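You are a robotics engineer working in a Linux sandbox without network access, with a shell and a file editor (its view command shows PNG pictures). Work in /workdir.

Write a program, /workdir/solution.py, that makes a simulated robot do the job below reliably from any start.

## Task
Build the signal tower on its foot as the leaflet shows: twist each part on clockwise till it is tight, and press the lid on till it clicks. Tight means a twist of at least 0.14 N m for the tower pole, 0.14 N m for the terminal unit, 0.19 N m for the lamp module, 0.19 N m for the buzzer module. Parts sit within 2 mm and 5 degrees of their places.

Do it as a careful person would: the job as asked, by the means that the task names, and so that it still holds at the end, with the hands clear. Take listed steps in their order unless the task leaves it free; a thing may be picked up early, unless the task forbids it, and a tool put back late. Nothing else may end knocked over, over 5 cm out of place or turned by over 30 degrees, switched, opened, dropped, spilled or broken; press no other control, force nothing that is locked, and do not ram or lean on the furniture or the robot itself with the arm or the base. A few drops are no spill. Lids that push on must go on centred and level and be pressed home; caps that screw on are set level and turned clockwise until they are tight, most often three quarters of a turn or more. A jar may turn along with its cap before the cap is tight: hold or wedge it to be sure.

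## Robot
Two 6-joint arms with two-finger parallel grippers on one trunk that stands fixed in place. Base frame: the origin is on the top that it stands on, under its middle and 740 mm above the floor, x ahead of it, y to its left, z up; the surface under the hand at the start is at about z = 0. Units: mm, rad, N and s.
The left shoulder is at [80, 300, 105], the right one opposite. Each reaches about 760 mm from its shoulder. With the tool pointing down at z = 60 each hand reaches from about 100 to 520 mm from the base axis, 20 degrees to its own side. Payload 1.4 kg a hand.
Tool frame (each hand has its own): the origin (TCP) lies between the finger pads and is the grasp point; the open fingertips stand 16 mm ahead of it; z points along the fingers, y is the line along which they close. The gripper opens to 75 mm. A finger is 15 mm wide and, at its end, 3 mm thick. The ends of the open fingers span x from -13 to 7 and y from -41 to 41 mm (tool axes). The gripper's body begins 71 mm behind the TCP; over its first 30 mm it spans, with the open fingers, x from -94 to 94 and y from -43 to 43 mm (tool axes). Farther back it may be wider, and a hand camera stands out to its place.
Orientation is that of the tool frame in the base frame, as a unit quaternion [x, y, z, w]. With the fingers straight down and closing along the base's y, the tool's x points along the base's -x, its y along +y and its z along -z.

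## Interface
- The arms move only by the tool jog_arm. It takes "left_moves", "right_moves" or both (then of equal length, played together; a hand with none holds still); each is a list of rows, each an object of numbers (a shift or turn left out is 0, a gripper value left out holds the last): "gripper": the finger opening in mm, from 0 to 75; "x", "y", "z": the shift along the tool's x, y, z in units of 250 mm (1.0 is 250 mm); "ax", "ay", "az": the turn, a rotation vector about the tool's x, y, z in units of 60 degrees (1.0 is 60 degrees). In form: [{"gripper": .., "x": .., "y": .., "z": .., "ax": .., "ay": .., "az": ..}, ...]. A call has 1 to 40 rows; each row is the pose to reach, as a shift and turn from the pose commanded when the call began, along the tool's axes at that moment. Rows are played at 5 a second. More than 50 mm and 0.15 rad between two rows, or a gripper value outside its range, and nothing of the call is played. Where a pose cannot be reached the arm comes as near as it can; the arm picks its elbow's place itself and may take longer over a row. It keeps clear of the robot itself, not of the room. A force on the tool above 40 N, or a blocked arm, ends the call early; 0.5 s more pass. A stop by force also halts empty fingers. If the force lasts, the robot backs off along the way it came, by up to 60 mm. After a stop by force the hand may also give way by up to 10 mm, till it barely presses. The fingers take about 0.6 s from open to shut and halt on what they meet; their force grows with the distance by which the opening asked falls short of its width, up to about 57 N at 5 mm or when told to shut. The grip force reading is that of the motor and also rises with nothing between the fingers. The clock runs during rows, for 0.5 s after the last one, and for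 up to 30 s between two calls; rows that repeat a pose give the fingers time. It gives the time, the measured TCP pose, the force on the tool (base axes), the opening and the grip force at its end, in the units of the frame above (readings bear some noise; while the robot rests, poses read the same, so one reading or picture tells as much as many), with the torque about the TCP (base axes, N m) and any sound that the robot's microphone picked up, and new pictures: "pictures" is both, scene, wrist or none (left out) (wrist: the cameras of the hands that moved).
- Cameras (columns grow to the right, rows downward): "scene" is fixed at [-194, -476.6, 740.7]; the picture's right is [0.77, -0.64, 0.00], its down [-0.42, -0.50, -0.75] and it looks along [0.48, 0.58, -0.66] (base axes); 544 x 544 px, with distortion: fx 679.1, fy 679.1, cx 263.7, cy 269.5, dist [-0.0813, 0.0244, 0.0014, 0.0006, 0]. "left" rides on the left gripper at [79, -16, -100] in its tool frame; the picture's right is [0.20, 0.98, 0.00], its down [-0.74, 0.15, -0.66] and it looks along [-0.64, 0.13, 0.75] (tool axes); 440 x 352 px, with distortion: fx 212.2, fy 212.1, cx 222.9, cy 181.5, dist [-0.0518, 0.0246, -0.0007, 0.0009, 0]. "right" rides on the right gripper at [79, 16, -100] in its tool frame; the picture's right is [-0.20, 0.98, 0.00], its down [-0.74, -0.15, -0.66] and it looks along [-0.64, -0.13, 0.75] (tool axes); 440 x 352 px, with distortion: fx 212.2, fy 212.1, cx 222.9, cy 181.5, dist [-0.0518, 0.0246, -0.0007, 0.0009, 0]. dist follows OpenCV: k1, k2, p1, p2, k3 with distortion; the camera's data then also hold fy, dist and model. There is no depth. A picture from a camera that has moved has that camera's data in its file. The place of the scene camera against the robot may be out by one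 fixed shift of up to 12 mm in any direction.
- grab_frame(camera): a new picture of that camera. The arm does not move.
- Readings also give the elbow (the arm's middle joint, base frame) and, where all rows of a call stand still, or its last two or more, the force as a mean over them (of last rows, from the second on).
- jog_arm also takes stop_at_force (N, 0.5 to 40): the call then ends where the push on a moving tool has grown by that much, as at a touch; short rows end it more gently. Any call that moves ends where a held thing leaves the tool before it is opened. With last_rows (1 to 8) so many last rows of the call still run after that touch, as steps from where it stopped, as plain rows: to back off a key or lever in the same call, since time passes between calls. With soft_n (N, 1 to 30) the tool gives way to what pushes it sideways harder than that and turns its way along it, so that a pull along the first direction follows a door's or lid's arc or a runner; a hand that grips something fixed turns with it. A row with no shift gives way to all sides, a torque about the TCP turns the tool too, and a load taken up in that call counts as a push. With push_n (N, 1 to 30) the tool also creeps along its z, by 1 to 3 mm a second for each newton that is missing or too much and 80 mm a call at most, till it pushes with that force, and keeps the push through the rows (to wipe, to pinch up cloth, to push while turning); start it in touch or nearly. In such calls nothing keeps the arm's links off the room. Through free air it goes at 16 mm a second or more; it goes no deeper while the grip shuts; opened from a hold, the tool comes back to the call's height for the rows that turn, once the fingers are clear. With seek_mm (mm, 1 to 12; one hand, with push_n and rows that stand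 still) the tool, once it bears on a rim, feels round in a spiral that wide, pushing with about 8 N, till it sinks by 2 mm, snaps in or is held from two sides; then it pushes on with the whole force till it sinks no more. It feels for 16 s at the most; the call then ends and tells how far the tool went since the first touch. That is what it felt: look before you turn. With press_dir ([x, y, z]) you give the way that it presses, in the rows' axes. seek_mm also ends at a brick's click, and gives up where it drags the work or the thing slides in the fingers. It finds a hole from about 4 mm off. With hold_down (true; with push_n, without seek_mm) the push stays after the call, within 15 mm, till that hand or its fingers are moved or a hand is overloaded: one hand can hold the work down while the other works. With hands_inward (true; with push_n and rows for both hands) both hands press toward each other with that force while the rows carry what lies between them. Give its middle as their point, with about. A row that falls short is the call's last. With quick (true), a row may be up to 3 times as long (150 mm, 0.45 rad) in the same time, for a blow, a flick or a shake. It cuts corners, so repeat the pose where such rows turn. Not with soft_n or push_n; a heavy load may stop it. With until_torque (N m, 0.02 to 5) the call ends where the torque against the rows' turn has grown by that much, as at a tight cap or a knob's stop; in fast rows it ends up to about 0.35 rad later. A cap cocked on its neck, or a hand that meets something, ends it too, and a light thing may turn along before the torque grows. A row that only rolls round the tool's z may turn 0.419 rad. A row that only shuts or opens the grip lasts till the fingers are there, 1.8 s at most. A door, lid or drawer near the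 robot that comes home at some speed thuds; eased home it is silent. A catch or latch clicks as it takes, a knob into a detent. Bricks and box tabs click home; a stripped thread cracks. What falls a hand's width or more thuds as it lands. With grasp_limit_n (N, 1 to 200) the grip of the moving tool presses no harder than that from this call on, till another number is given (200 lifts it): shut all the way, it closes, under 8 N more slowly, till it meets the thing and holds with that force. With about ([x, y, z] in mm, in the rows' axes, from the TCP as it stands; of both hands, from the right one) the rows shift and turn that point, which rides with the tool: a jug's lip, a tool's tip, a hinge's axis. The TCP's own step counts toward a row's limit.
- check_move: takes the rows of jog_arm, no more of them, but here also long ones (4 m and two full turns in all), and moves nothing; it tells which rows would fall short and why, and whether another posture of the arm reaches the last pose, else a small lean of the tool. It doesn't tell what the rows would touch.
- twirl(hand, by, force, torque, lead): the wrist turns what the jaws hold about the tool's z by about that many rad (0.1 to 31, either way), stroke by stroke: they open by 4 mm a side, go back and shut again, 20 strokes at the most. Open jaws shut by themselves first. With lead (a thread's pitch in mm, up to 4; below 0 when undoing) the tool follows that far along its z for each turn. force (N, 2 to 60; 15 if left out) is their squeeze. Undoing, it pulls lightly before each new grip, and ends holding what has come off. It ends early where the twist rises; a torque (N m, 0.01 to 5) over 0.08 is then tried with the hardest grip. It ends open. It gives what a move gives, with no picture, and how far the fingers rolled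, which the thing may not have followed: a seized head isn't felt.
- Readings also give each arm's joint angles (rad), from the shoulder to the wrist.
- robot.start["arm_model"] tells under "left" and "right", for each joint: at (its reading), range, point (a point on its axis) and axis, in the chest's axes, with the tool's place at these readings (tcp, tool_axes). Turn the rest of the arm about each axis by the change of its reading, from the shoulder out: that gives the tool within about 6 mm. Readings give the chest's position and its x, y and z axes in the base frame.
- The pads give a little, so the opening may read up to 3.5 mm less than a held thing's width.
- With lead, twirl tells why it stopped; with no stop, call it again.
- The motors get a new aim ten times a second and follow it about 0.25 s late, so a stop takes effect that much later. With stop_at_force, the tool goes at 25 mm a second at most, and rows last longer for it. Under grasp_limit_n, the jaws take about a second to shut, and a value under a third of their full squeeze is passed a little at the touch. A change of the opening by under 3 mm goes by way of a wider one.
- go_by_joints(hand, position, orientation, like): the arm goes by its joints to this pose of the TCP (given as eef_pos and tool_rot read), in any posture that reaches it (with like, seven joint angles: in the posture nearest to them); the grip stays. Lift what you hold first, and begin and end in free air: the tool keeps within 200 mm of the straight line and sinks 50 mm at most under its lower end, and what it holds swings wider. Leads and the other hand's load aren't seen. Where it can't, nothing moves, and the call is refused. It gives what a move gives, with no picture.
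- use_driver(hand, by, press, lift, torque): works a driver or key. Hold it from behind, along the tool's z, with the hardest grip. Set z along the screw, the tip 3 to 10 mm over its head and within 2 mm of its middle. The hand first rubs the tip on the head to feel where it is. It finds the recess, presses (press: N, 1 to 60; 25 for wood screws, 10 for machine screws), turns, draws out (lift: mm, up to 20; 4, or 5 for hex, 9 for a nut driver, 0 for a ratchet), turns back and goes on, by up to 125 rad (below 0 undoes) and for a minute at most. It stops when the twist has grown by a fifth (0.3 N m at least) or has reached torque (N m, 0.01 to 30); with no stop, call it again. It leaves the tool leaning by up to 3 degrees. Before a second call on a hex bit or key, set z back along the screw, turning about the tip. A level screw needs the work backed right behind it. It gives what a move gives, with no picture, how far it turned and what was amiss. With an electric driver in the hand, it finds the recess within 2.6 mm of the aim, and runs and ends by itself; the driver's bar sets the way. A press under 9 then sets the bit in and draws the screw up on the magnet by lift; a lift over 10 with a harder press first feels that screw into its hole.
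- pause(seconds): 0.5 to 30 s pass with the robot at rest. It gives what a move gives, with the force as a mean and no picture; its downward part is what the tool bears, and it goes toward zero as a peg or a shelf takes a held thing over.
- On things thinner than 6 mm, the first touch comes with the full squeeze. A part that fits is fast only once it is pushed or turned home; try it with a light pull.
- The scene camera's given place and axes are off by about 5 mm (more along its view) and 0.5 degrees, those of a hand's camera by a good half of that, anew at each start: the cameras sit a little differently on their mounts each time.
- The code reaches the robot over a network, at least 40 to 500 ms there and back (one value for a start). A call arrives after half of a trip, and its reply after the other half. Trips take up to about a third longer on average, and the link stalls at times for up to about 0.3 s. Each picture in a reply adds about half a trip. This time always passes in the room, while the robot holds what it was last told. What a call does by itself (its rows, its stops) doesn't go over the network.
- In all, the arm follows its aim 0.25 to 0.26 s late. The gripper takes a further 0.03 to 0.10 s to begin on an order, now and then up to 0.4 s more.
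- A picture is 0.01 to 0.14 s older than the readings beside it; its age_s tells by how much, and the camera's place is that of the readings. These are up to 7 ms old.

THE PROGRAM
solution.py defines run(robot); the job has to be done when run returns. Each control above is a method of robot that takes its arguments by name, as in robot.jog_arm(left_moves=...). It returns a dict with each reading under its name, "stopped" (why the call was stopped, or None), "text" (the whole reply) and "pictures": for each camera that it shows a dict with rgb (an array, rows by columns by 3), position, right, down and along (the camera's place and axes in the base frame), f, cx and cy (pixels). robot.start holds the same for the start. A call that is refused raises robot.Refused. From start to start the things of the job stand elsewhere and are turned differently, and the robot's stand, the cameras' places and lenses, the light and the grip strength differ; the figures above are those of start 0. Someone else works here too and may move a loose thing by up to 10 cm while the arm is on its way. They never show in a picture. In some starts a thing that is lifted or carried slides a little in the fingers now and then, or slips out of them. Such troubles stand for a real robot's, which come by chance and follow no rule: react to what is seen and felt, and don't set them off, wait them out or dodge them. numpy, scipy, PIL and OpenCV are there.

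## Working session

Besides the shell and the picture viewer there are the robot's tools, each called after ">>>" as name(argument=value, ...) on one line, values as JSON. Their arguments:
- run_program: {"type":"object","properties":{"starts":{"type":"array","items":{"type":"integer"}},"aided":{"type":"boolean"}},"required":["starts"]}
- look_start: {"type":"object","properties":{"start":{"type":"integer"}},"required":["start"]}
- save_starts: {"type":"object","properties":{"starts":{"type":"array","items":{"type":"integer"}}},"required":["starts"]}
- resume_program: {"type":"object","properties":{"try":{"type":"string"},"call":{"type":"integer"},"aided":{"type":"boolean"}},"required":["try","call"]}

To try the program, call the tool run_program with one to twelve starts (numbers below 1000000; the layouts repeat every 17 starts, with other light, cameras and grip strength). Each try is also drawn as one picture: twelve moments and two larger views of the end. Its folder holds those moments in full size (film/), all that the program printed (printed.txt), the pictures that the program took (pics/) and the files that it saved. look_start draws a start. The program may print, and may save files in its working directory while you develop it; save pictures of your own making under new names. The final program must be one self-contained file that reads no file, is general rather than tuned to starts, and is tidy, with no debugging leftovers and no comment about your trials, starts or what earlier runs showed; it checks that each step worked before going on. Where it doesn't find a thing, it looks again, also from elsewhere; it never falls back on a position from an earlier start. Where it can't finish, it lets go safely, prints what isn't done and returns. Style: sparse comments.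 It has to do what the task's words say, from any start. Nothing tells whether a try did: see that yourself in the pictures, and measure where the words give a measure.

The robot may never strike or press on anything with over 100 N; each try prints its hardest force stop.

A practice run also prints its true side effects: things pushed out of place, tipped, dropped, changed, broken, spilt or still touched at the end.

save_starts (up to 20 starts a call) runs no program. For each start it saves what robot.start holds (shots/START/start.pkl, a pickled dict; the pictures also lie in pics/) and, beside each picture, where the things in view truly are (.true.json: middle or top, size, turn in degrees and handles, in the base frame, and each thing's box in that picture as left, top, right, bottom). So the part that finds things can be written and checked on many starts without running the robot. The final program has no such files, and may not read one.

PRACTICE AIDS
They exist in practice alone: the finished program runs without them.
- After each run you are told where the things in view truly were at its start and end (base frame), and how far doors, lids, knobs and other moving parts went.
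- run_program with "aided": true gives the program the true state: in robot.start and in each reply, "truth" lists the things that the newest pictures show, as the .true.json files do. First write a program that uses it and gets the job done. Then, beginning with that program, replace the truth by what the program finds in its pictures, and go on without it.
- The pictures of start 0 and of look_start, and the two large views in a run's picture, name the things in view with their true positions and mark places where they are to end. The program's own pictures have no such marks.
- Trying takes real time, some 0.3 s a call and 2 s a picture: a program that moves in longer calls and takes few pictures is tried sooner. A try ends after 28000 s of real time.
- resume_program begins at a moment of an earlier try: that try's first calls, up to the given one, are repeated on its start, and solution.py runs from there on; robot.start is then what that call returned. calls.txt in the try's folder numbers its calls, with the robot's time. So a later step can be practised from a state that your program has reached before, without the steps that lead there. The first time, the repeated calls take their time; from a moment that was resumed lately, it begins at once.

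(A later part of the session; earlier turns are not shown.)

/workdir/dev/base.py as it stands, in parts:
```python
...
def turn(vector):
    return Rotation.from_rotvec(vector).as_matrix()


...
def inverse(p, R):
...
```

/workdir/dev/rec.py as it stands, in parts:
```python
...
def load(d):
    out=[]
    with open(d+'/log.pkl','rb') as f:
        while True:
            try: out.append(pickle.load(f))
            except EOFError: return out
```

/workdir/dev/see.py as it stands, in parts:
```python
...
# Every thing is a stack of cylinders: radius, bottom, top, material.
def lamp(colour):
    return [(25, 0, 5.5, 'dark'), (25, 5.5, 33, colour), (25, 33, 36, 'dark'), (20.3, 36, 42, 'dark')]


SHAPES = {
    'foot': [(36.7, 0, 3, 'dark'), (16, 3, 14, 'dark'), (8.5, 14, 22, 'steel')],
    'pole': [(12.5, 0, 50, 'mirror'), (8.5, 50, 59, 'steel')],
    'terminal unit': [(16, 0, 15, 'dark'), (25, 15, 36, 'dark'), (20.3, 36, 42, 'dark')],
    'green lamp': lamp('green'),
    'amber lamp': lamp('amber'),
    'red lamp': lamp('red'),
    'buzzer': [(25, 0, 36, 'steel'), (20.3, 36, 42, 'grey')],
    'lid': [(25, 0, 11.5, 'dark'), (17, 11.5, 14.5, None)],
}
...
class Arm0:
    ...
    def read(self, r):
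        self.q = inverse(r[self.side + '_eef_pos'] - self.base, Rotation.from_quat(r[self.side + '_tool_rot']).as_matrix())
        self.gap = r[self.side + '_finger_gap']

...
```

```bash
cd /workdir/dev; python3 - <<'E'
s=open('see.py').read()
a=s.index("def lamp(colour)"); b=s.index("MATERIALS =")
s=s[:a]+'''def lamp(colour):
    return [(25, .2, 5.5, 'dark'), (24.8, 5.5, 33.5, colour), (24.9, 33.5, 35.2, 'dark'), (20.1, 35.9, 40.8, 'dark')]


SHAPES = {
    'foot': [(36, 0, 3.1, 'dark'), (16, 3.1, 13.8, None), (8.7, 13.8, 22.4, 'steel')],
    'pole': [(12.4, 0, 50.1, 'mirror'), (8.5, 50.3, 59, 'steel')],
    'terminal unit': [(17, .2, 16, 'dark'), (24.8, 16, 35.4, 'dark'), (20.1, 36.1, 41.3, 'dark')],
    'green lamp': lamp('green'),
    'amber lamp': lamp('amber'),
    'red lamp': lamp('red'),
    'buzzer': [(24.9, .1, 35.3, 'steel'), (20.1, 36.1, 41.1, 'grey')],
    'lid': [(24.9, 0, 11.5, 'dark'), (17, 11.5, 14.5, None)],
}
'''+s[b:]
open('see.py','w').write(s)
E
python3 prof2.py | sed 's/np.int64//g' | head -3
cat > fr2.py <<'E'
from off1 import *
import sv1
for st in range(17,34):
    L=load(glob.glob(f'/workdir/runs/02*start{st}')[0]); out=[]
    for h in('left','right'):
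        a=Arm0(L[0][2],h); aim=None; D=[]
        for n,k,r in L[1:]:
            if n=='go_by_joints' and k['hand']==h: p=np.array(k['position'])-a.base; R=Rotation.from_quat(k['orientation']).as_matrix()
            elif n=='jog_arm' and h+'_moves' in k:
                Q=[inverse(p+R@[w['x'],w['y'],w['z']]*250,R@turn(np.array([w['ax'],w['ay'],w['az']])*np.pi/3)) for w in k[h+'_moves']]; w=k[h+'_moves'][-1]
                p,R=p+R@[w['x'],w['y'],w['z']]*250,R@turn(np.array([w['ax'],w['ay'],w['az']])*np.pi/3); a.read(r); d=Q[-1]-Q[max(-5,-len(Q))]
                D.append(np.where(abs(d)>.05,(Q[-1]-a.q)*np.sign(d),np.nan)*np.where(np.ones(6),1,1)); D[-1]=np.r_[np.where(d>0,D[-1],np.nan),np.where(d<0,D[-1],np.nan)]
        out.append(np.nanmedian(D,0)*1e3)
    print(st,' | '.join(' '.join('%3.0f'%x for x in o[i:i+6]) for o in out for i in(0,6)))
E
python3 -W ignore fr2.py
```

```text
[[1.01 1.01 1.01 1.01 1.01 1.01 1.01 1.01 1.01 1.01 1.   1.01 1.01 1.   1.01 1.  ]
 [0.5  0.82 1.17 0.85 0.46 0.73 0.74 0.58 0.77 0.52 0.64 0.5  1.14 0.47 0.52 0.62]
 [1.93 2.13 3.6  2.13 3.15 1.65 1.61 1.39 2.19 2.21 1.14 2.27 1.73 1.44 1.87 1.08]]
17   5  11  14  11  15  14 |   8  14  24  16  13  22 |   7  10  19   7  14  21 |   7  11  10  18  17  19
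18   6  12  16  14  15  19 |   5  16  21  21  13  19 |   7  19  15  11   8  17 |   3  15  19  17  14  13
19   8  14  16   9  17  16 |   7  16  27  14  15  18 |   3  11  15   3  11  19 |   4  11  14  12  15  20
20   8  14  13   8  16  16 |   6  13  19  14  11  21 |   8  10  14  11  16  22 |   8  12  15  17  19  19
21   9  13  16   8  15  14 |  10   9  20  18  15  13 |   9  12  15   8   9  15 |   9  13  18  15  18  15
22   6  11  15  11  16  14 |   8  11  16  15  13  19 |   3  12  13   6  15  17 |   9  12  20  16  20  18
23  12  11  16   9  18  18 |   5  13  13  17  11  22 |   7  11  12  13  11  17 |   7   9  26  15  17  16
24   9  14  15   7  17  16 |   6  12  24  13  13  20 |   6  14  17  14  10  15 |   5  16  21  19  16  18
25   6  12  14  11  13  16 |   6  11  18  16   8  18 |   4  13  20  12  11  18 |  12  16  20  19  16  17
26   8  11  19  11  19  22 |   6   8  17  21   8  19 |  10  12  20  13   9  15 |  12  16  15  18  18  13
27   4  14  15  10  15  13 |   9  10  25  18   9  16 |   5  14   8  13  14  19 |   7   8  26  17  18  18
28   7  11  17  11  16  15 |   8  10  18  21  17  18 |   6  15  16  12  14  18 |   5  11  27  19  17  16
29  10  13  15  10  20  13 |   8  13  25  13   3  16 |   4  11  15  11  10  18 |  10  14  14  19  16  17
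30   8  11  14   9  15  15 |   6  10  19  16  12  17 |   9  12  19  11  11  17 |   9  16  21  18  16  14
31   6  11  12  13  14  18 |   7  12  19  20  13  16 |   3  13  14   9  18  20 |   3  10  20  16  14  19
32   7  12  14  10  16  14 |   8  14  12  17  16  12 |  10   8  14   9  14  19 |  10  10  14  21  13  15
33   6  14  14  15  16  15 |   8  13  24  21  14  21 |   6   9  18   8  16  19 |   9  13  19  20  18  19
```

```bash
cd /workdir; ls; ls dev runs; cat solution.py; cat dev/base.py; cat dev/sv1.py
```

```text
dev
pics
runs
shots
solution.py
start0
dev:
__pycache__
all.sh
arm0.py
arm1.py
ba.py
base.py
cal0.pkl
cal1.pkl
cal6.pkl
cam.py
close1.py
fit1.py
fit2.py
fit3.py
fr1.py
fr2.py
hand1.py
kin.py
layouts.py
leaf0.png
m0.png
m1.png
m2.png
model.py
mont.py
off1.py
off2.py
off3.py
off4.py
off5.py
pics.py
prof1.py
prof2.py
rec.py
see.py
sph.txt
sv1.py
t1.py
v.png

runs:
002_start0
003_start0
003_start1
003_start6
004_start0
005_start0
006_start0
007_start0
008_start0
009_start0
010_start0
011_start0
012_start0
013_start0
014_start0
015_start0
016_start0
017_start0
018_start0
019_start0
021_start17
021_start18
021_start19
021_start20
021_start21
021_start22
021_start23
021_start24
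021_start25
021_start26
021_start27
021_start28
022_start29
022_start30
022_start31
022_start32
022_start33
import sys; sys.path.insert(0,'/workdir/dev')
import sv1; from rec import Rec
def run(robot): sv1.run(Rec(robot))
import cv2
import numpy as np
from scipy.spatial.transform import Rotation

UP = np.array([0., 0., 1.])

# Link vectors of the stretched-up arm: shoulder, elbow, wrist pitch, wrist centre, TCP.
LINKS = np.array([[20, 0, 105], [0, 0, 264], [-60, 0, 245], [0, 0, 74], [44, 0, 166.3]])
JOINT_AXES = (2, 1, 1, 1, 0, 2)
LOWER = np.array([-2.55, -1.53, .04, -1.53, -1.53, -2.05])
UPPER = np.array([2.55, 2.05, 3.05, 1.53, 1.53, 2.05])
SAG = np.array([0, .24, .2, .3, 1., 0]) * 1e-4
FRICTION = np.array([.010, .014, .019, .017, .014, .011])


def rot(axis, angle):
    angle = np.asarray(angle, float)
    i, j = (axis + 1) % 3, (axis + 2) % 3
    R = np.zeros(angle.shape + (3, 3))
    R[..., axis, axis] = 1
    R[..., i, i] = R[..., j, j] = np.cos(angle)
    R[..., j, i], R[..., i, j] = np.sin(angle), -np.sin(angle)
    return R


def turn(vector):
    return Rotation.from_rotvec(vector).as_matrix()


def log_turn(R):
    return Rotation.from_matrix(R).as_rotvec()


def norm(v):
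    return np.linalg.norm(v, axis=-1)


def unit(v):
    return v / (norm(v)[..., None] + 1e-12)


def wrap(angle):
    return (angle + np.pi) % (2 * np.pi) - np.pi


def tool_axes(pose):
    """A pose is x, y, z of the TCP, the hand's heading and its forward tilt from straight down."""
    return rot(2, pose[..., 3]) @ rot(1, np.pi - pose[..., 4])


def forward(q):
    """Joint frames and link ends, seen from the arm's base."""
    frames = [rot(2, q[..., 0])]
    for i in range(1, 6):
        frames.append(frames[-1] @ rot(JOINT_AXES[i], q[..., i]))
    return frames, np.cumsum([frames[i] @ link for i, link in zip((0, 1, 2, 3, 5), LINKS)], 0)


def inverse(p, R):
    wrist = p - R @ LINKS[4]
    swing = np.arctan2(wrist[..., 1], wrist[..., 0])
    M = rot(2, -swing) @ R
    pitch = np.arctan2(M[..., 0, 2], M[..., 2, 2]) % (2 * np.pi)
    out = norm(wrist[..., :2]) - LINKS[0, 0] - LINKS[3, 2] * np.sin(pitch)
    up = wrist[..., 2] - LINKS[0, 2] - LINKS[3, 2] * np.cos(pitch)
    a, b = norm(LINKS[1:3])
    bend = np.arccos(np.clip((out ** 2 + up ** 2 - a * a - b * b) / (2 * a * b), -1, 1))
    shoulder = np.arctan2(out, up) - np.arctan2(b * np.sin(bend), a + b * np.cos(bend))
    elbow = np.where(bend < .2, -1, bend - np.arctan2(LINKS[2, 0], LINKS[2, 2]))
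    return np.stack([swing, shoulder, elbow, pitch - shoulder - elbow,
                     -np.arcsin(np.clip(M[..., 1, 2], -1, 1)), np.arctan2(M[..., 1, 0], M[..., 1, 1])], -1)


def sag(q):
    frames, ends = forward(q)
    weight = ends[4] - frames[5] @ [45, 0, 90]
    return SAG * np.stack([(np.cross(UP, weight - ends[np.clip(i - 1, 0, 3)]) * frames[i][..., k]).sum(-1)
                           for i, k in enumerate(JOINT_AXES)], -1)
from base import *
class Arm:
    def __init__(s,robot,side):
        s.robot,s.side=robot,side
        s.base=np.r_[np.add(robot.start['arm_model'][side]['point'][0],robot.start['chest position'])[:2],0]
        s.inward=-np.sign(s.base[1]); s.read(robot.start); s.aim=None
    def read(s,r):
        s.q=inverse(r[s.side+'_eef_pos']-s.base,Rotation.from_quat(r[s.side+'_tool_rot']).as_matrix())
        if r['stopped'] or 'out of reach' in r['text']: print(r['stopped'],r['text'][-300:]); s.aim=None
        return r
    def sync(s):
        f,e=forward(s.q); q=s.q
        s.read(s.robot.go_by_joints(hand=s.side,position=(e[4]+s.base).tolist(),orientation=Rotation.from_matrix(f[5]).as_quat().tolist())); s.aim=q
    def play(s,qs,**k):
        f0,e0=forward(s.aim); f,e=forward(qs)
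        rows=np.c_[(e[4]-e0[4])@f0[5]/250,log_turn(f0[5].T@f[5])/np.radians(60)]
        s.aim=qs[-1]
        return s.read(s.robot.jog_arm(**{s.side+'_moves':[dict(zip(('x','y','z','ax','ay','az'),r)) for r in rows.tolist()]},**k))
    def pose(s,q):
        f,e=forward(q); R=f[5]
        return np.r_[e[4]+s.base,q[0]+wrap(np.arctan2(-R[0,1],R[1,1])-q[0]),np.arctan2(-R[2,0],-R[2,2])]
    def go(s,v,**k):
        if s.aim is None: s.sync()
        v0=s.pose(s.aim); n=int(max(norm((v-v0)[:3])/35,norm((v-v0)[3:])/.12))+1
        vs=np.linspace(v0,v,n+1)[1:]; qs=inverse(vs[:,:3]-s.base,tool_axes(vs))
        if (qs<LOWER).any() or (qs>UPPER).any(): print('limit',s.side,v,qs.max(0),qs.min(0))
        return s.play(np.r_[qs,qs[-1:]],**k)
LOOKS=[(150,.2,150,-.45,0),(150,.3,150,.45,0),(170,.9,150,1.45,0),(280,.9,150,1.7,0),(300,.8,140,.8,.3),(280,.8,150,-.2,0),(250,.5,190,.6,.55)]
def run(robot):
    arms=[Arm(robot,h) for h in('left','right')]
    park=lambda a:np.r_[a.base[:2]+[160,0],150,0,0]
    for a in arms: a.go(park(a))
    for a in arms:
        for r,az,z,yaw,t in LOOKS:
            a.go(np.r_[a.base[:2]+r*np.array([np.cos(az),np.sin(az*a.inward)]),z,yaw*a.inward,t],pictures='wrist')
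        a.go(park(a))
```

```bash
cd /workdir; cat dev/see.py
```

```text
from base import *


# Every thing is a stack of cylinders: radius, bottom, top, material.
def lamp(colour):
    return [(25, .2, 5.5, 'dark'), (24.8, 5.5, 33.5, colour), (24.9, 33.5, 35.2, 'dark'), (20.1, 35.9, 40.8, 'dark')]


SHAPES = {
    'foot': [(36, 0, 3.1, 'dark'), (16, 3.1, 13.8, None), (8.7, 13.8, 22.4, 'steel')],
    'pole': [(12.4, 0, 50.1, 'mirror'), (8.5, 50.3, 59, 'steel')],
    'terminal unit': [(17, .2, 16, 'dark'), (24.8, 16, 35.4, 'dark'), (20.1, 36.1, 41.3, 'dark')],
    'green lamp': lamp('green'),
    'amber lamp': lamp('amber'),
    'red lamp': lamp('red'),
    'buzzer': [(24.9, .1, 35.3, 'steel'), (20.1, 36.1, 41.1, 'grey')],
    'lid': [(24.9, 0, 11.5, 'dark'), (17, 11.5, 14.5, None)],
}
MATERIALS = ('dark', 'sheen', 'green', 'amber', 'red', 'grey', 'steel', 'mirror', 'table')
FINGER = np.array([[7, 0, 16], [-13, 0, 16], [7, 3, 16], [-13, 3, 16], [5, 0, -57], [5, 20, -57], [-105, 0, -62], [-105, 20, -62]])


def ramp(x, zero, one):
    return np.clip((x - zero) / (one - zero), 0, 1)


def likeness(colour):
    """How much log colours, taken relative to the table's, look like each material."""
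    r, g, b = np.moveaxis(colour, -1, 0)
    light = (r + g + b) / 3
    plain = ramp(abs(r - g + .08), .4, .2)
    dark = plain * ramp(light, -.3, -.65)
    grey = plain * ramp(b - r, .06, .18) * ramp(b - r, .9, .6) * ramp(light, -1., -.6)
    return np.stack([dark, np.maximum(dark, .8 * grey),
                     ramp(g - r, .2, .45) * ramp(g - b, .1, .3),
                     ramp(g - b, .15, .45) * ramp(r - g, .1, .25) * ramp(r - g, 1., .8),
                     ramp(r - g, .25, .55) * ramp(g - b, .4, .2),
                     grey, np.maximum(grey, .4 * plain), plain * ramp(light, -1.3, -.8),
                     ramp(abs(b - r), .15, .08) * ramp(abs(r - g), .1, .05) * ramp(light, -1., -.7)], -1)


class Thing:
    def __init__(self, shape, origin, axis=UP):
        self.shape, self.origin, self.axis = shape, np.array(origin, float), np.array(axis, float)
        self.height = shape[-1][2]
        self.radius = max(ring[0] for ring in shape)

    def shifted(self, shift):
        return Thing(self.shape, self.origin + shift, self.axis)

    def middle(self):
        return self.origin + self.axis * self.height / 2

    def rims(self):
        across = unit(np.cross(self.axis, [.3, .5, .8]))
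        out = turn(np.outer(np.arange(20) * np.pi / 10, self.axis)) @ across
        return [self.origin + np.r_[(r + 1.5) * out + (low - 1) * self.axis, (r + 1.5) * out + (high + 1) * self.axis] for r, low, high, _ in self.shape]

    def hides(self, points, eye):
        start, ray = points - self.origin, eye - points
        z, dz = start @ self.axis, ray @ self.axis + 1e-9
        start, ray = start - np.outer(z, self.axis), ray - np.outer(dz, self.axis)
        r, low, high = np.array([ring[:3] for ring in self.shape], float).T[..., None]
        enter, leave = np.sort(np.clip([(low - z) / dz, (high - z) / dz], 0, 1), 0)
        t = np.clip(-(start * ray).sum(1) / ((ray * ray).sum(1) + 1e-9), enter, leave)
        return ((leave > enter) & (norm(start + t[..., None] * ray) < r)).any(0)

    def outline(self, eye, step=3.):
        """Visible edge points, with their tangents, the way to the inside and its material."""
        front = eye - self.origin
        front -= self.axis * (front @ self.axis)
        distance, front = norm(front), unit(front)
        side = np.cross(self.axis, front)
        edges = []
        for k,(r, low, high, material) in enumerate(self.shape):
            if material is None:
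                continue
            count = int(2 * np.pi * r / step)
            angle = np.arange(count) * 2 * np.pi / count
            graze = np.arccos(min(r / distance, 1))
            heights = np.arange(low + step / 2, high - 1, step)
            for j,(a, z, inward) in enumerate(((angle, low, 1), (angle, high, -1), (graze, heights, 0), (-graze, heights, 0))):
                a, z = np.broadcast_arrays(a, z)
                out = np.outer(np.cos(a), front) + np.outer(np.sin(a), side)
                edges.append((self.origin + r * out + np.outer(z, self.axis), out,
                              np.cross(self.axis, out) if inward else np.tile(self.axis, (len(a), 1)),
                              inward * self.axis - .3 * out, np.full(len(a), MATERIALS.index(material) + (material == 'dark' and inward < 0)), np.full(len(a),4*k+j)))
        points, out, tangent, inward, material, ident = map(np.concatenate, zip(*edges))
        seen = ~self.hides(points + .3 * out + .2 * unit(eye - points), eye)
        return points[seen], tangent[seen], inward[seen], material[seen], ident[seen]


class Picture:
    def __init__(self, arm, data):
        self.arm, self.q, self.gap, self.lens = arm, arm.q, arm.gap, data
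        self.jitter = np.zeros(6)
        self.eye, self.axes = arm.camera(self.q)
        p, R = arm.tool(self.q)
        self.blocked = np.zeros(data['rgb'].shape[:2], np.uint8)
        body = [[x, y, z] for x in (-105, 3) for y in (-52, 52) for z in (-65, -90)]
        finger = FINGER + [0, self.gap / 2, 0]
        for solid in (body, finger, finger * [1, -1, 1]):
            cv2.fillConvexPoly(self.blocked, cv2.convexHull(self.project(solid @ R.T + p).astype(np.int32)), 1)
        self.blocked = cv2.dilate(self.blocked, np.ones((9, 9), np.uint8))

    def project(self, points):
        X = (points - self.eye) @ self.axes
        x, y = np.moveaxis(np.clip(X[..., :2] / np.maximum(X[..., 2:], 1), -2, 2), -1, 0)
        k1, k2, p1, p2, k3 = self.lens['dist']
        r2 = x * x + y * y
        scale = 1 + r2 * (k1 + r2 * (k2 + r2 * k3))
        return np.stack([self.lens['f'] * (x * scale + 2 * p1 * x * y + p2 * (r2 + 2 * x * x)) + self.lens['cx'],
                         self.lens['fy'] * (y * scale + 2 * p2 * x * y + p1 * (r2 + 2 * y * y)) + self.lens['cy']], -1)

    def in_view(self, points, covered_by=()):
        covered = np.zeros_like(self.blocked)
        for thing in covered_by:
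            for rim in thing.rims():
                if ((rim - self.eye) @ self.axes[:, 2]).min() > 10:
                    cv2.fillConvexPoly(covered, cv2.convexHull(self.project(rim).round().astype(np.int32)), 1)
        uv = self.project(points)
        size = np.array(self.blocked.shape[::-1])
        u, v = np.moveaxis(np.clip(uv, 0, size - 1).astype(int), -1, 0)
        p, R = self.arm.tool(self.q)
        local = (points - p) @ R
        between = (abs(local[..., 1]) < self.gap / 2 + 4) & (local[..., 2] > -45) & (norm(local) < 70)
        return ((uv > 4) & (uv < size - 5)).all(-1) & (between | (self.blocked[v, u] == 0)) & (covered[v, u] == 0)

    def sample(self, uv):
        grid = uv.reshape(len(uv), -1, 2).astype(np.float32)
        image = self.lens['rgb'].astype(np.float32)
        return cv2.remap(image, grid, None, cv2.INTER_LINEAR, borderMode=cv2.BORDER_REPLICATE).reshape(uv.shape[:-1] + (3,))

    def colour(self, uv):
        return np.log(self.sample(uv) + 12) - self.arm.table_colour

    def edges(self, thing, others=(), step=3.):
        points, tangent, inward, material, ident = thing.outline(self.eye, step)
        seen = self.in_view(points, others)
        points, tangent, inward, material = points[seen], tangent[seen], inward[seen], material[seen]
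        self.ident=ident[seen]
        uv = self.project(points)
        normal = unit((self.project(points + tangent) - uv) @ rot(2, np.pi / 2)[:2, :2])
        normal *= -np.sign(((self.project(points + inward) - uv) * normal).sum(1))[:, None]
        return points, normal, material, seen.mean()

    def match(self, thing, reach, depth=0., others=()):
        """Slides a thing's outline across and along the line of sight; gives the best score and place."""
        points, normal, material, share = self.edges(thing, others, 5.)
        if share < .45 or len(points)<12:
            return None, thing
        ray = thing.middle() - self.eye
        across = unit(np.cross(ray, self.axes[:, 1]))
        basis = np.array([across, unit(np.cross(ray, across)), unit(ray)])
        pixel = norm(ray) / self.lens['f']
        steps = (1.4 * pixel, 1.4 * pixel, norm(ray) * pixel / thing.radius)
        spans = [np.arange(-round(r / s), round(r / s) + 1) * s for r, s in zip((reach, reach, depth), steps)]
        shifts = np.stack(np.meshgrid(*spans), -1).reshape(-1, 3) @ basis
        uv = self.project(points + shifts[:, None])
        scores = self.response(uv, normal, material).mean(1)
        return scores.max(), thing.shifted(shifts[scores.argmax()])

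    def response(self, uv, normal, material):
        deep, inner, outer, far = (self.colour(uv + d * normal) for d in (-3, -1.2, 1.2, 3))
        step = inner - outer - .4 * (deep - far)
        contrast = norm(step) + 1.5 * norm(np.diff(step, axis=-1))
        fits = np.maximum(*(likeness(c)[..., np.arange(len(material)), material] for c in (inner, deep)))
        return contrast ** 2 / (contrast ** 2 + .03) * fits

    def measure(self, thing, others=(), spread=(3., 3., 3., .03, .03, .03)):
        """Fits the outline to the edges. Gives the fitted thing, and equations L x = b for a further shift and turn."""
        moved = np.zeros(6)
        offsets = np.arange(-3.5, 3.6, .5)
        for window in (1.6, 1.2, 1.):
            points, normal, material, _ = self.edges(thing, others)
            if len(points) < 15:
                return None
            uv = self.project(points)[:, None] + offsets[:, None] * normal[:, None]
            profile = self.sample(uv)
            slope = norm(profile[:, 2:] - profile[:, :-2])
            inside = likeness(self.colour(uv[:, 1:-1] - 1.5 * normal[:, None]))[np.arange(len(uv)), :, material]
            peaks = (slope[:, 1:-1] >= slope[:, 2:]) & (slope[:, 1:-1] > slope[:, :-2])
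            merit = peaks * (np.sqrt(slope) * (.1 + inside) * np.exp(-.5 * (offsets[1:-1] / window) ** 2))[:, 1:-1]
            rows, k = np.arange(len(uv)), merit.argmax(1) + 1
            before, peak, after = slope[rows, k - 1], slope[rows, k], slope[rows, k + 1]
            error = offsets[k + 1] + .25 * (after - before) / np.maximum(2 * peak - before - after, 1e-3)
            trust = peaks.any(1) * peak ** 2 / (peak ** 2 + 18 ** 2) * (.1 + inside[rows, k])
            J = np.stack([((self.project(points + d) - self.project(points - d)) * normal).sum(1) / 2 for d in np.eye(3)], 1)
            J = np.c_[J, np.cross(points - thing.origin, J), np.ones(len(J))]
            prior = 1 / np.r_[spread, .25] ** 2
            step = np.zeros(7)
            for scale in (1.5, .8, .5, .5):
                weight = trust / (1 + ((error - J @ step) / scale) ** 2) ** 2
                weight *= 12 / .3 ** 2 / max(weight.sum(), 25)
                H, g = J.T * weight @ J, J.T * weight @ error
                step = np.linalg.solve(H + np.diag(prior), g - prior * np.r_[moved, 0])
            moved += step[:6]
            thing = Thing(thing.shape, thing.origin + step[:3], turn(step[3:6]) @ thing.axis)
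        self.dbg=(points,normal,error-J[:,:6]@step[:6],trust,self.ident,weight)
        H[6, 6] += prior[6]
        g = g[:6] - H[:6, 6] * g[6] / H[6, 6]
        H = H[:6, :6] - np.outer(H[:6, 6], H[:6, 6]) / H[6, 6]
        L = np.linalg.cholesky(H + 1e-6 * np.eye(6)).T
        return thing, L, np.linalg.solve(L.T, g - H @ step[:6])


class Sighting:
    """What one picture tells of a thing's pose, kept in the camera's frame."""

    def __init__(self, picture, thing, measured):
        fitted, L, self.target = measured
        self.picture, self.thing = picture, thing
        self.origin, self.axis = (fitted.origin - picture.eye) @ picture.axes, fitted.axis @ picture.axes
        self.L = L @ np.kron(np.eye(2), picture.axes)

    def residual(self, eye, axes, origin):
        origin = ((origin - eye)[..., None, :] @ axes)[..., 0, :]
        return np.concatenate([origin - self.origin, np.cross(self.axis, self.thing.axis @ axes)], -1) @ self.L.T - self.target


# Spread of an arm's errors: joint zeros, base turn and shift, camera turn and shift.
ERROR_SPREAD = np.array([.008, .012, .012, .04, .04, .04, .006, .015, .006, 10, 4, 6, .006, .006, .006, 3, 3, 3])
JITTER = .0015


def calibrate(arms, sightings):
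    """Finds the arms' errors and the things' places together, by robust Gauss-Newton steps."""
    pictures = list(dict.fromkeys(s.picture for s in sightings))
    things = list(dict.fromkeys(s.thing for s in sightings))
    first_thing = 18 * len(arms) + 6 * len(pictures)
    spread = np.r_[np.tile(ERROR_SPREAD, len(arms)), np.full(6 * len(pictures), JITTER), np.full(2 * len(things), 200)]
    nudges = np.r_[np.zeros((1, 18)), np.diag(ERROR_SPREAD * .01)]
    for scale in (30, 10, 5, 3, 3):
        x = np.concatenate([a.error for a in arms] + [p.jitter for p in pictures] + [np.zeros(2 * len(things))])
        H, g = np.diag(spread ** -2.), -x * spread ** -2.
        for i,t in enumerate(things):
            if hasattr(t,'true'): k=first_thing+2*i+np.arange(2); H[k,k]+=10; g[k]+=10*(t.true-t.origin[:2])
        cameras = {p: p.arm.camera(p.q + p.jitter, p.arm.error + nudges) for p in pictures}
        for s in sightings:
            eye, axes = cameras[s.picture]
            r = s.residual(eye, axes, s.thing.origin)
            by_arm = (r[1:] - r[0]).T / (ERROR_SPREAD * .01)
            J = np.c_[by_arm, by_arm[:, :6], s.L[:, :3] @ axes[0].T[:, :2]]
            at = np.r_[18 * arms.index(s.picture.arm) + np.arange(18), 18 * len(arms) + 6 * pictures.index(s.picture) + np.arange(6),
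                       first_thing + 2 * things.index(s.thing) + np.arange(2)]
            s.misfit = norm(r[0])
            weight = 1 / (1 + (s.misfit / scale) ** 2)
            H[np.ix_(at, at)] += weight * J.T @ J
            g[at] -= weight * J.T @ r[0]
        step = np.linalg.solve(H, g)
        for arm, d in zip(arms, step[:18 * len(arms)].reshape(-1, 18)):
            arm.error = arm.error + d
        for picture, d in zip(pictures, step[18 * len(arms):first_thing].reshape(-1, 6)):
            picture.jitter = picture.jitter + d
        for thing, d in zip(things, step[first_thing:].reshape(-1, 2)):
            thing.origin[:2] += d



class Arm0:
    def __init__(self, start, side):
        self.side = side
        self.base = np.r_[np.add(start['arm_model'][side]['point'][0], start['chest position'])[:2], 0]
        self.error = np.zeros(18)
        self.read(start)
        frames, ends = forward(self.q)
        data = start['pictures'][side]
        self.mount = ((data['position'] - self.base - ends[4]) @ frames[5],
                      turn(log_turn(frames[5].T @ np.array([data['right'], data['down'], data['along']]).T)))

    def read(self, r):
        self.q = inverse(r[self.side + '_eef_pos'] - self.base, Rotation.from_quat(r[self.side + '_tool_rot']).as_matrix())
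        self.gap = r[self.side + '_finger_gap']

    def tool(self, q, error=None):
        e = self.error if error is None else error
        frames, ends = forward(q + sag(q) + e[..., :6])
        lean = turn(e[..., 6:9])
        return (lean @ ends[4][..., None])[..., 0] + self.base + e[..., 9:12], lean @ frames[5]

    def camera(self, q, error=None):
        e = self.error if error is None else error
        p, R = self.tool(q, e)
        return p + (R @ (self.mount[0] + e[..., 15:])[..., None])[..., 0], R @ turn(e[..., 12:15]) @ self.mount[1]


GRID = np.stack(np.meshgrid(np.arange(-80, 620, 3.), np.arange(-560, 560, 3.), indexing='ij'), -1)


def table_points(z):
    return np.concatenate([GRID, np.full(GRID.shape[:2] + (1,), z)], -1)


def learn_table_colour(arm, pictures):
    points = table_points(0)[60:150:3, 90:-90:3]
    seen = np.concatenate([p.sample(p.project(points))[p.in_view(points)] for p in pictures])
    arm.table_colour = np.log(np.median(seen, 0) + 12)


def candidates(pictures, material, z, radius, size, count, others=()):
    """Places where the pictures agree on a patch of this material at this height."""
    points = table_points(z)
    total, views = np.zeros((2,) + GRID.shape[:2])
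    for picture in pictures:
        near = points + radius * unit((picture.eye - points) * [1, 1, 0])
        weight = picture.in_view(near, others) * np.minimum(1, 300 / norm(near - picture.eye)) ** 2
        total += weight * likeness(picture.colour(picture.project(near)))[..., MATERIALS.index(material)]
        views += weight
    agreed = total / (views + .2)
    cue = cv2.GaussianBlur(agreed, None, size / 12) - cv2.GaussianBlur(agreed, None, size / 5)
    peaks = (cue == cv2.dilate(cue, np.ones((9, 9)))) & (cue > .03)
    for x, y, r in ((0,0,55),(60,300,100),(60,-300,100)): peaks &= norm(GRID-(x,y))>r
    order=np.argsort(-cue[peaks])[:count]; candidates.cue=cue[peaks][order]
    return points[peaks][order]


# What gives a standing thing away: material, height, distance from the axis and size of the patch.
CUES = {'foot': ('sheen', 3, 0, 70), 'pole': ('grey', 55, 0, 18), 'terminal unit': ('sheen', 34, 0, 50), 'green lamp': ('green', 19, 25, 30),
        'amber lamp': ('amber', 19, 25, 30), 'red lamp': ('red', 19, 25, 30), 'buzzer': ('grey', 38, 0, 45), 'lid': ('sheen', 10, 0, 50)}


def search(name, pictures, others=()):
    found = []
    span = np.arange(-14, 15, 2.)
    shifts = np.stack(np.meshgrid(span, span, [0]), -1).reshape(-1, 3)
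    for point,cue in zip(candidates(pictures, *CUES[name], 10, others),candidates.cue):
        thing = Thing(SHAPES[name], point * [1, 1, 0])
        if any(norm((o.origin - thing.origin)[:2]) < o.radius + thing.radius - 12 for o in others):
            continue
        total, views = np.zeros((len(span), len(span))), .15
        ring = thing.origin + rot(2, np.arange(20) * np.pi / 10) @ [thing.radius + 16, 0, 0]
        bare = np.zeros(20)
        for picture in pictures:
            points, normal, material, share = picture.edges(thing, others, 5.)
            if share > .45:
                weight = share * min(1, 300 / norm(picture.eye - point)) ** 2
                scores = picture.response(picture.project(points + shifts[:, None]), normal, material).mean(1)
                total += weight * cv2.dilate(scores.reshape(total.shape), np.array([[0,1,0],[1,1,1],[0,1,0]],np.uint8))
                views += weight
                bare = np.maximum(bare, picture.in_view(ring) * likeness(picture.colour(picture.project(ring)))[:, -1])
        total=cv2.GaussianBlur(total,(3,3),.5)
        found.append((total.max() / views*bare.mean()*cue**.3, thing.shifted(shifts[total.argmax()]), total.max()/views,cue,bare.mean(),views))
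    return sorted(found, key=lambda f: -f[0])
```

```bash
cd /workdir; cat dev/off2.py; cat dev/off1.py; cat dev/rec.py dev/pics.py dev/layouts.py dev/all.sh
```

```text
from off1 import *
import layouts
def align(P,Q):
    a,b=P.mean(0),Q.mean(0); U,_,V=np.linalg.svd((Q-b).T@(P-a)); return (P-a)@(U@V).T+b
def sight(pics,things,reach,thr=.25):
    S=[]
    for p in pics:
        for n,t in things.items():
            o=[x for x in things.values() if norm((x.origin-p.eye)[:2])<norm((t.origin-p.eye)[:2])]
            s,m=p.match(t,reach,0,o)
            if s and s>thr:
                m=p.measure(m,o)
                if m: S.append(Sighting(p,t,m)); S[-1].score=s; S[-1].name=n; S[-1].dbg=p.dbg
    return S
def survey(d,verbose=0):
    arms,pics,T=data(d); S=[]; things={}
    for n in('green lamp','amber lamp','red lamp'):
        hits=[]
        for p in pics:
            for x in candidates([p],*CUES[n],2):
                s,t=p.match(Thing(SHAPES[n],x*[1,1,0]),10,.25*norm(x-p.eye))
                if s and s>.4: hits.append((p,t,x,s))
        if verbose: print(n,[(pics.index(h[0]),h[2][:2].tolist(),round(float(h[3]),2)) for h in hits])
        if not hits: continue
        X=np.array([h[2] for h in hits]); near=norm(X-X[:,None])<110; best=near[(near@[h[3] for h in hits]).argmax()]
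        things[n]=Thing(SHAPES[n],X[best].mean(0)*[1,1,0])
        for (p,t,x,s),ok in zip(hits,best):
            m=ok and p.measure(t,(),(20,20,20,.05,.05,.05))
            if m: S.append(Sighting(p,things[n],m))
    def cal(S):
        calibrate(arms,S)
        for p in pics: p.eye,p.axes=p.arm.camera(p.q+p.jitter)
        if verbose: print(len(S),'misfit',np.percentile([s.misfit for s in S],[50,80,100]))
    cal(S); cal(sight(pics,things,10)); out=''
    for n in('green lamp','amber lamp','red lamp','foot','lid','terminal unit','buzzer','pole'):
        if n in things: continue
        f=search(n,pics,list(things.values())); out+=f' {n[:4]} '+'/'.join('%d,%d,%d'%tuple(np.array(x[2:5])*100) for x in f[:2])
        if f: things[n]=f[0][1]
    cal(sight(pics,things,8)); S=sight(pics,things,3); cal(S)
    foot=layouts.things(int(d.split('start')[1]))[1]+.2
    Q=np.array([foot if n=='foot' else min([t['centre'][:2] for t in T if NAME.get(t['name'],'lamp')==(n if 'lamp' not in n else 'lamp')],key=lambda c:norm(c-x.origin[:2])) for n,x in things.items()])
    P=np.array([t.origin[:2] for t in things.values()])
    print(d[-2:],out,'err',len(P),norm(align(P,Q)-Q).max().round(1),'mis',np.percentile([s.misfit for s in S],[50,90]).round(1),len(S))
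    survey.Q=Q
    return arms,pics,things,S
if __name__=='__main__':
    ds=sorted(glob.glob('/workdir/runs/'+sys.argv[1]))
    for d in ds:
        t0=time.time(); arms,pics,things,S=survey(d,len(ds)==1)
        import pickle; pickle.dump((arms,pics,things,survey.Q),open('/tmp/sv'+d[-2:]+'.pkl','wb'))
    print(time.time()-t0)
    if len(ds)==1: mont([draw(p,things.values(),1) for p in pics[:12]],4,'/workdir/dev/v.png',1)
import sys,glob,time; sys.path.insert(0,'/workdir/dev')
from see import *; from rec import load; from mont import mont
np.set_printoptions(suppress=True,precision=2,linewidth=200)
NAME={'tower pole':'pole','terminal unit':'terminal unit','buzzer module':'buzzer','tower lid':'lid'}
def data(d):
    L=load(d); arms=[Arm0(L[0][2],h) for h in('left','right')]; pics=[]; T={}
    for i,(n,k,r) in enumerate(L):
        for t in r.get('truth',[]): T[(t['name'],*np.round(t['centre']))]=t
        for a in arms:
            if i and a.side in r.get('pictures',{}) and a.side+'_eef_pos' in r: a.read(r); pics.append(Picture(a,r['pictures'][a.side]))
    for a in arms: learn_table_colour(a,[p for p in pics if p.arm is a])
    return arms,pics,list(T.values())
def draw(p,things,sc=2,mask=True):
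    im=cv2.resize(p.lens['rgb'][:,:,::-1],None,fx=sc,fy=sc,interpolation=cv2.INTER_CUBIC)
    if mask: cv2.drawContours(im,cv2.findContours(cv2.resize(p.blocked,None,fx=sc,fy=sc),cv2.RETR_LIST,1)[0],-1,(255,0,0))
    for t in things:
        for u in p.project(p.edges(t)[0]): cv2.circle(im,tuple(((u+.5)*sc-.5).round().astype(int)),1 if sc>2 else 0,(0,255,255),-1)
    return im[::-1,::-1].copy()
if __name__=='__main__':
    arms,pics,T=data(glob.glob('/workdir/runs/'+sys.argv[1])[0]); ims=[]
    for p in pics[:12]:
        found=[]
        for c in('green','amber','red'):
            t0=time.time()
            for x in candidates([p],c,19,25,2):
                s,t=p.match(Thing(SHAPES[c+' lamp'],x*[1,1,0]),12,.2*norm(x-p.eye)); print(pics.index(p),c,x,s,t.origin,round(time.time()-t0,2))
                if s and s>.3: found.append(t)
        ims.append(draw(p,found,1))
    mont(ims,4,'/workdir/dev/v.png',1)
import pickle
class Rec:
    """records every call"""
    def __init__(s,robot,name='log.pkl'):
        s._r=robot; s.start=robot.start; s.Refused=robot.Refused; s._f=open(name,'wb'); s._n=0
        pickle.dump(('start',{},dict(robot.start)),s._f); s._f.flush()
    def __getattr__(s,n):
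        f=getattr(s._r,n)
        def g(**k):
            s._n+=1
            try: r=f(**k)
            except s.Refused as e:
                pickle.dump((n,k,{'refused':str(e)}),s._f); s._f.flush(); raise
            pickle.dump((n,k,dict(r)),s._f); s._f.flush(); return r
        return g
def load(d):
    out=[]
    with open(d+'/log.pkl','rb') as f:
        while True:
            try: out.append(pickle.load(f))
            except EOFError: return out
import sys; sys.path.insert(0,'/workdir/dev')
from rec import *; from mont import *
import glob
d=glob.glob('/workdir/runs/'+sys.argv[1])[0]; cams=sys.argv[2].split(','); cols=int(sys.argv[3]); sc=float(sys.argv[4]); sel=eval('np.s_['+sys.argv[5]+']') if len(sys.argv)>5 else slice(None)
ims=[];lab=[]
for i,(n,k,r) in enumerate(load(d)):
    for c,p in r.get('pictures',{}).items():
        if c in cams and i: ims.append((p['rgb'][::-1,::-1,::-1] if c!='scene' else p['rgb'][:,:,::-1]).copy()); lab.append(f'{i} {c}')
ix=np.arange(len(ims))[sel]
mont([ims[i] for i in ix],cols,'/workdir/dev/v.png',sc,[lab[i] for i in ix]); print(len(ims))
import json,glob,numpy as np,cv2,sys,pickle
sys.path.insert(0,'/workdir/dev')
JOB=('tower pole','terminal unit','lamp module','buzzer module','tower lid')
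def things(st):
    out={}
    for d in glob.glob('/workdir/shots/*'):
        if int(d.split('/')[-1])%17!=st%17: continue
        for f in glob.glob(d+'/pics/*.true.json'):
            for t in json.load(open(f))['things']: out[(t['name'],round(t['centre'][0]/12),round(t['centre'][1]/12))]=t
    T=list(out.values()); foot=None
    for t in T:
        if t['name']=='ring binder': foot=np.array(t['centre'][:2])-(230,500)
    if foot is None:
      for t in T:
        if t['name']=='small maze ring': foot=np.array(t['centre'][:2])-(156,-431)
    return T,foot
if __name__=='__main__':
  from mont import mont
  ims=[]
  for st in range(17):
    T,foot=things(st); im=np.full((300,480,3),255,np.uint8); s=.4
    P=lambda x,y:(int(240-y*s),int(270-x*s))
    for t in T:
        c=t['centre']
        if t['name'] in JOB: cv2.circle(im,P(*c[:2]),int(t['size'][0]/2*s),(0,0,200),1); cv2.putText(im,{'tower pole':'P','terminal unit':'T','lamp module':'L','buzzer module':'B','tower lid':'d'}[t['name']],tuple(np.array(P(*c[:2]))+(-4,4)),0,.4,(0,0,0))
        else:
            a=np.radians(t['yaw']); R=np.array([[np.cos(a),-np.sin(a)],[np.sin(a),np.cos(a)]]); pts=[c[:2]+R@(np.array(t['size'][:2])/2*k) for k in((1,1),(1,-1),(-1,-1),(-1,1))]
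            cv2.polylines(im,[np.array([P(*p) for p in pts])],True,(200,100,0))
    cv2.circle(im,P(*foot),15,(0,0,0),-1)
    for y in(300,-300,0): cv2.circle(im,P(60 if y else 0,y),18,(120,120,120),2)
    cv2.rectangle(im,(0,0),(479,299),(0,0,0)); ims.append(im)
  mont(ims,4,'/workdir/dev/v.png',.85,list(range(17)))
export OMP_NUM_THREADS=1 OPENBLAS_NUM_THREADS=1; cd /workdir/dev
(python3 $1 '021*start[12][0-4789]' > /tmp/a.txt 2>&1 &  python3 $1 '021*start2[56]' > /tmp/b.txt 2>&1; python3 $1 '022*' >> /tmp/b.txt 2>&1; wait); cat /tmp/a.txt /tmp/b.txt
```

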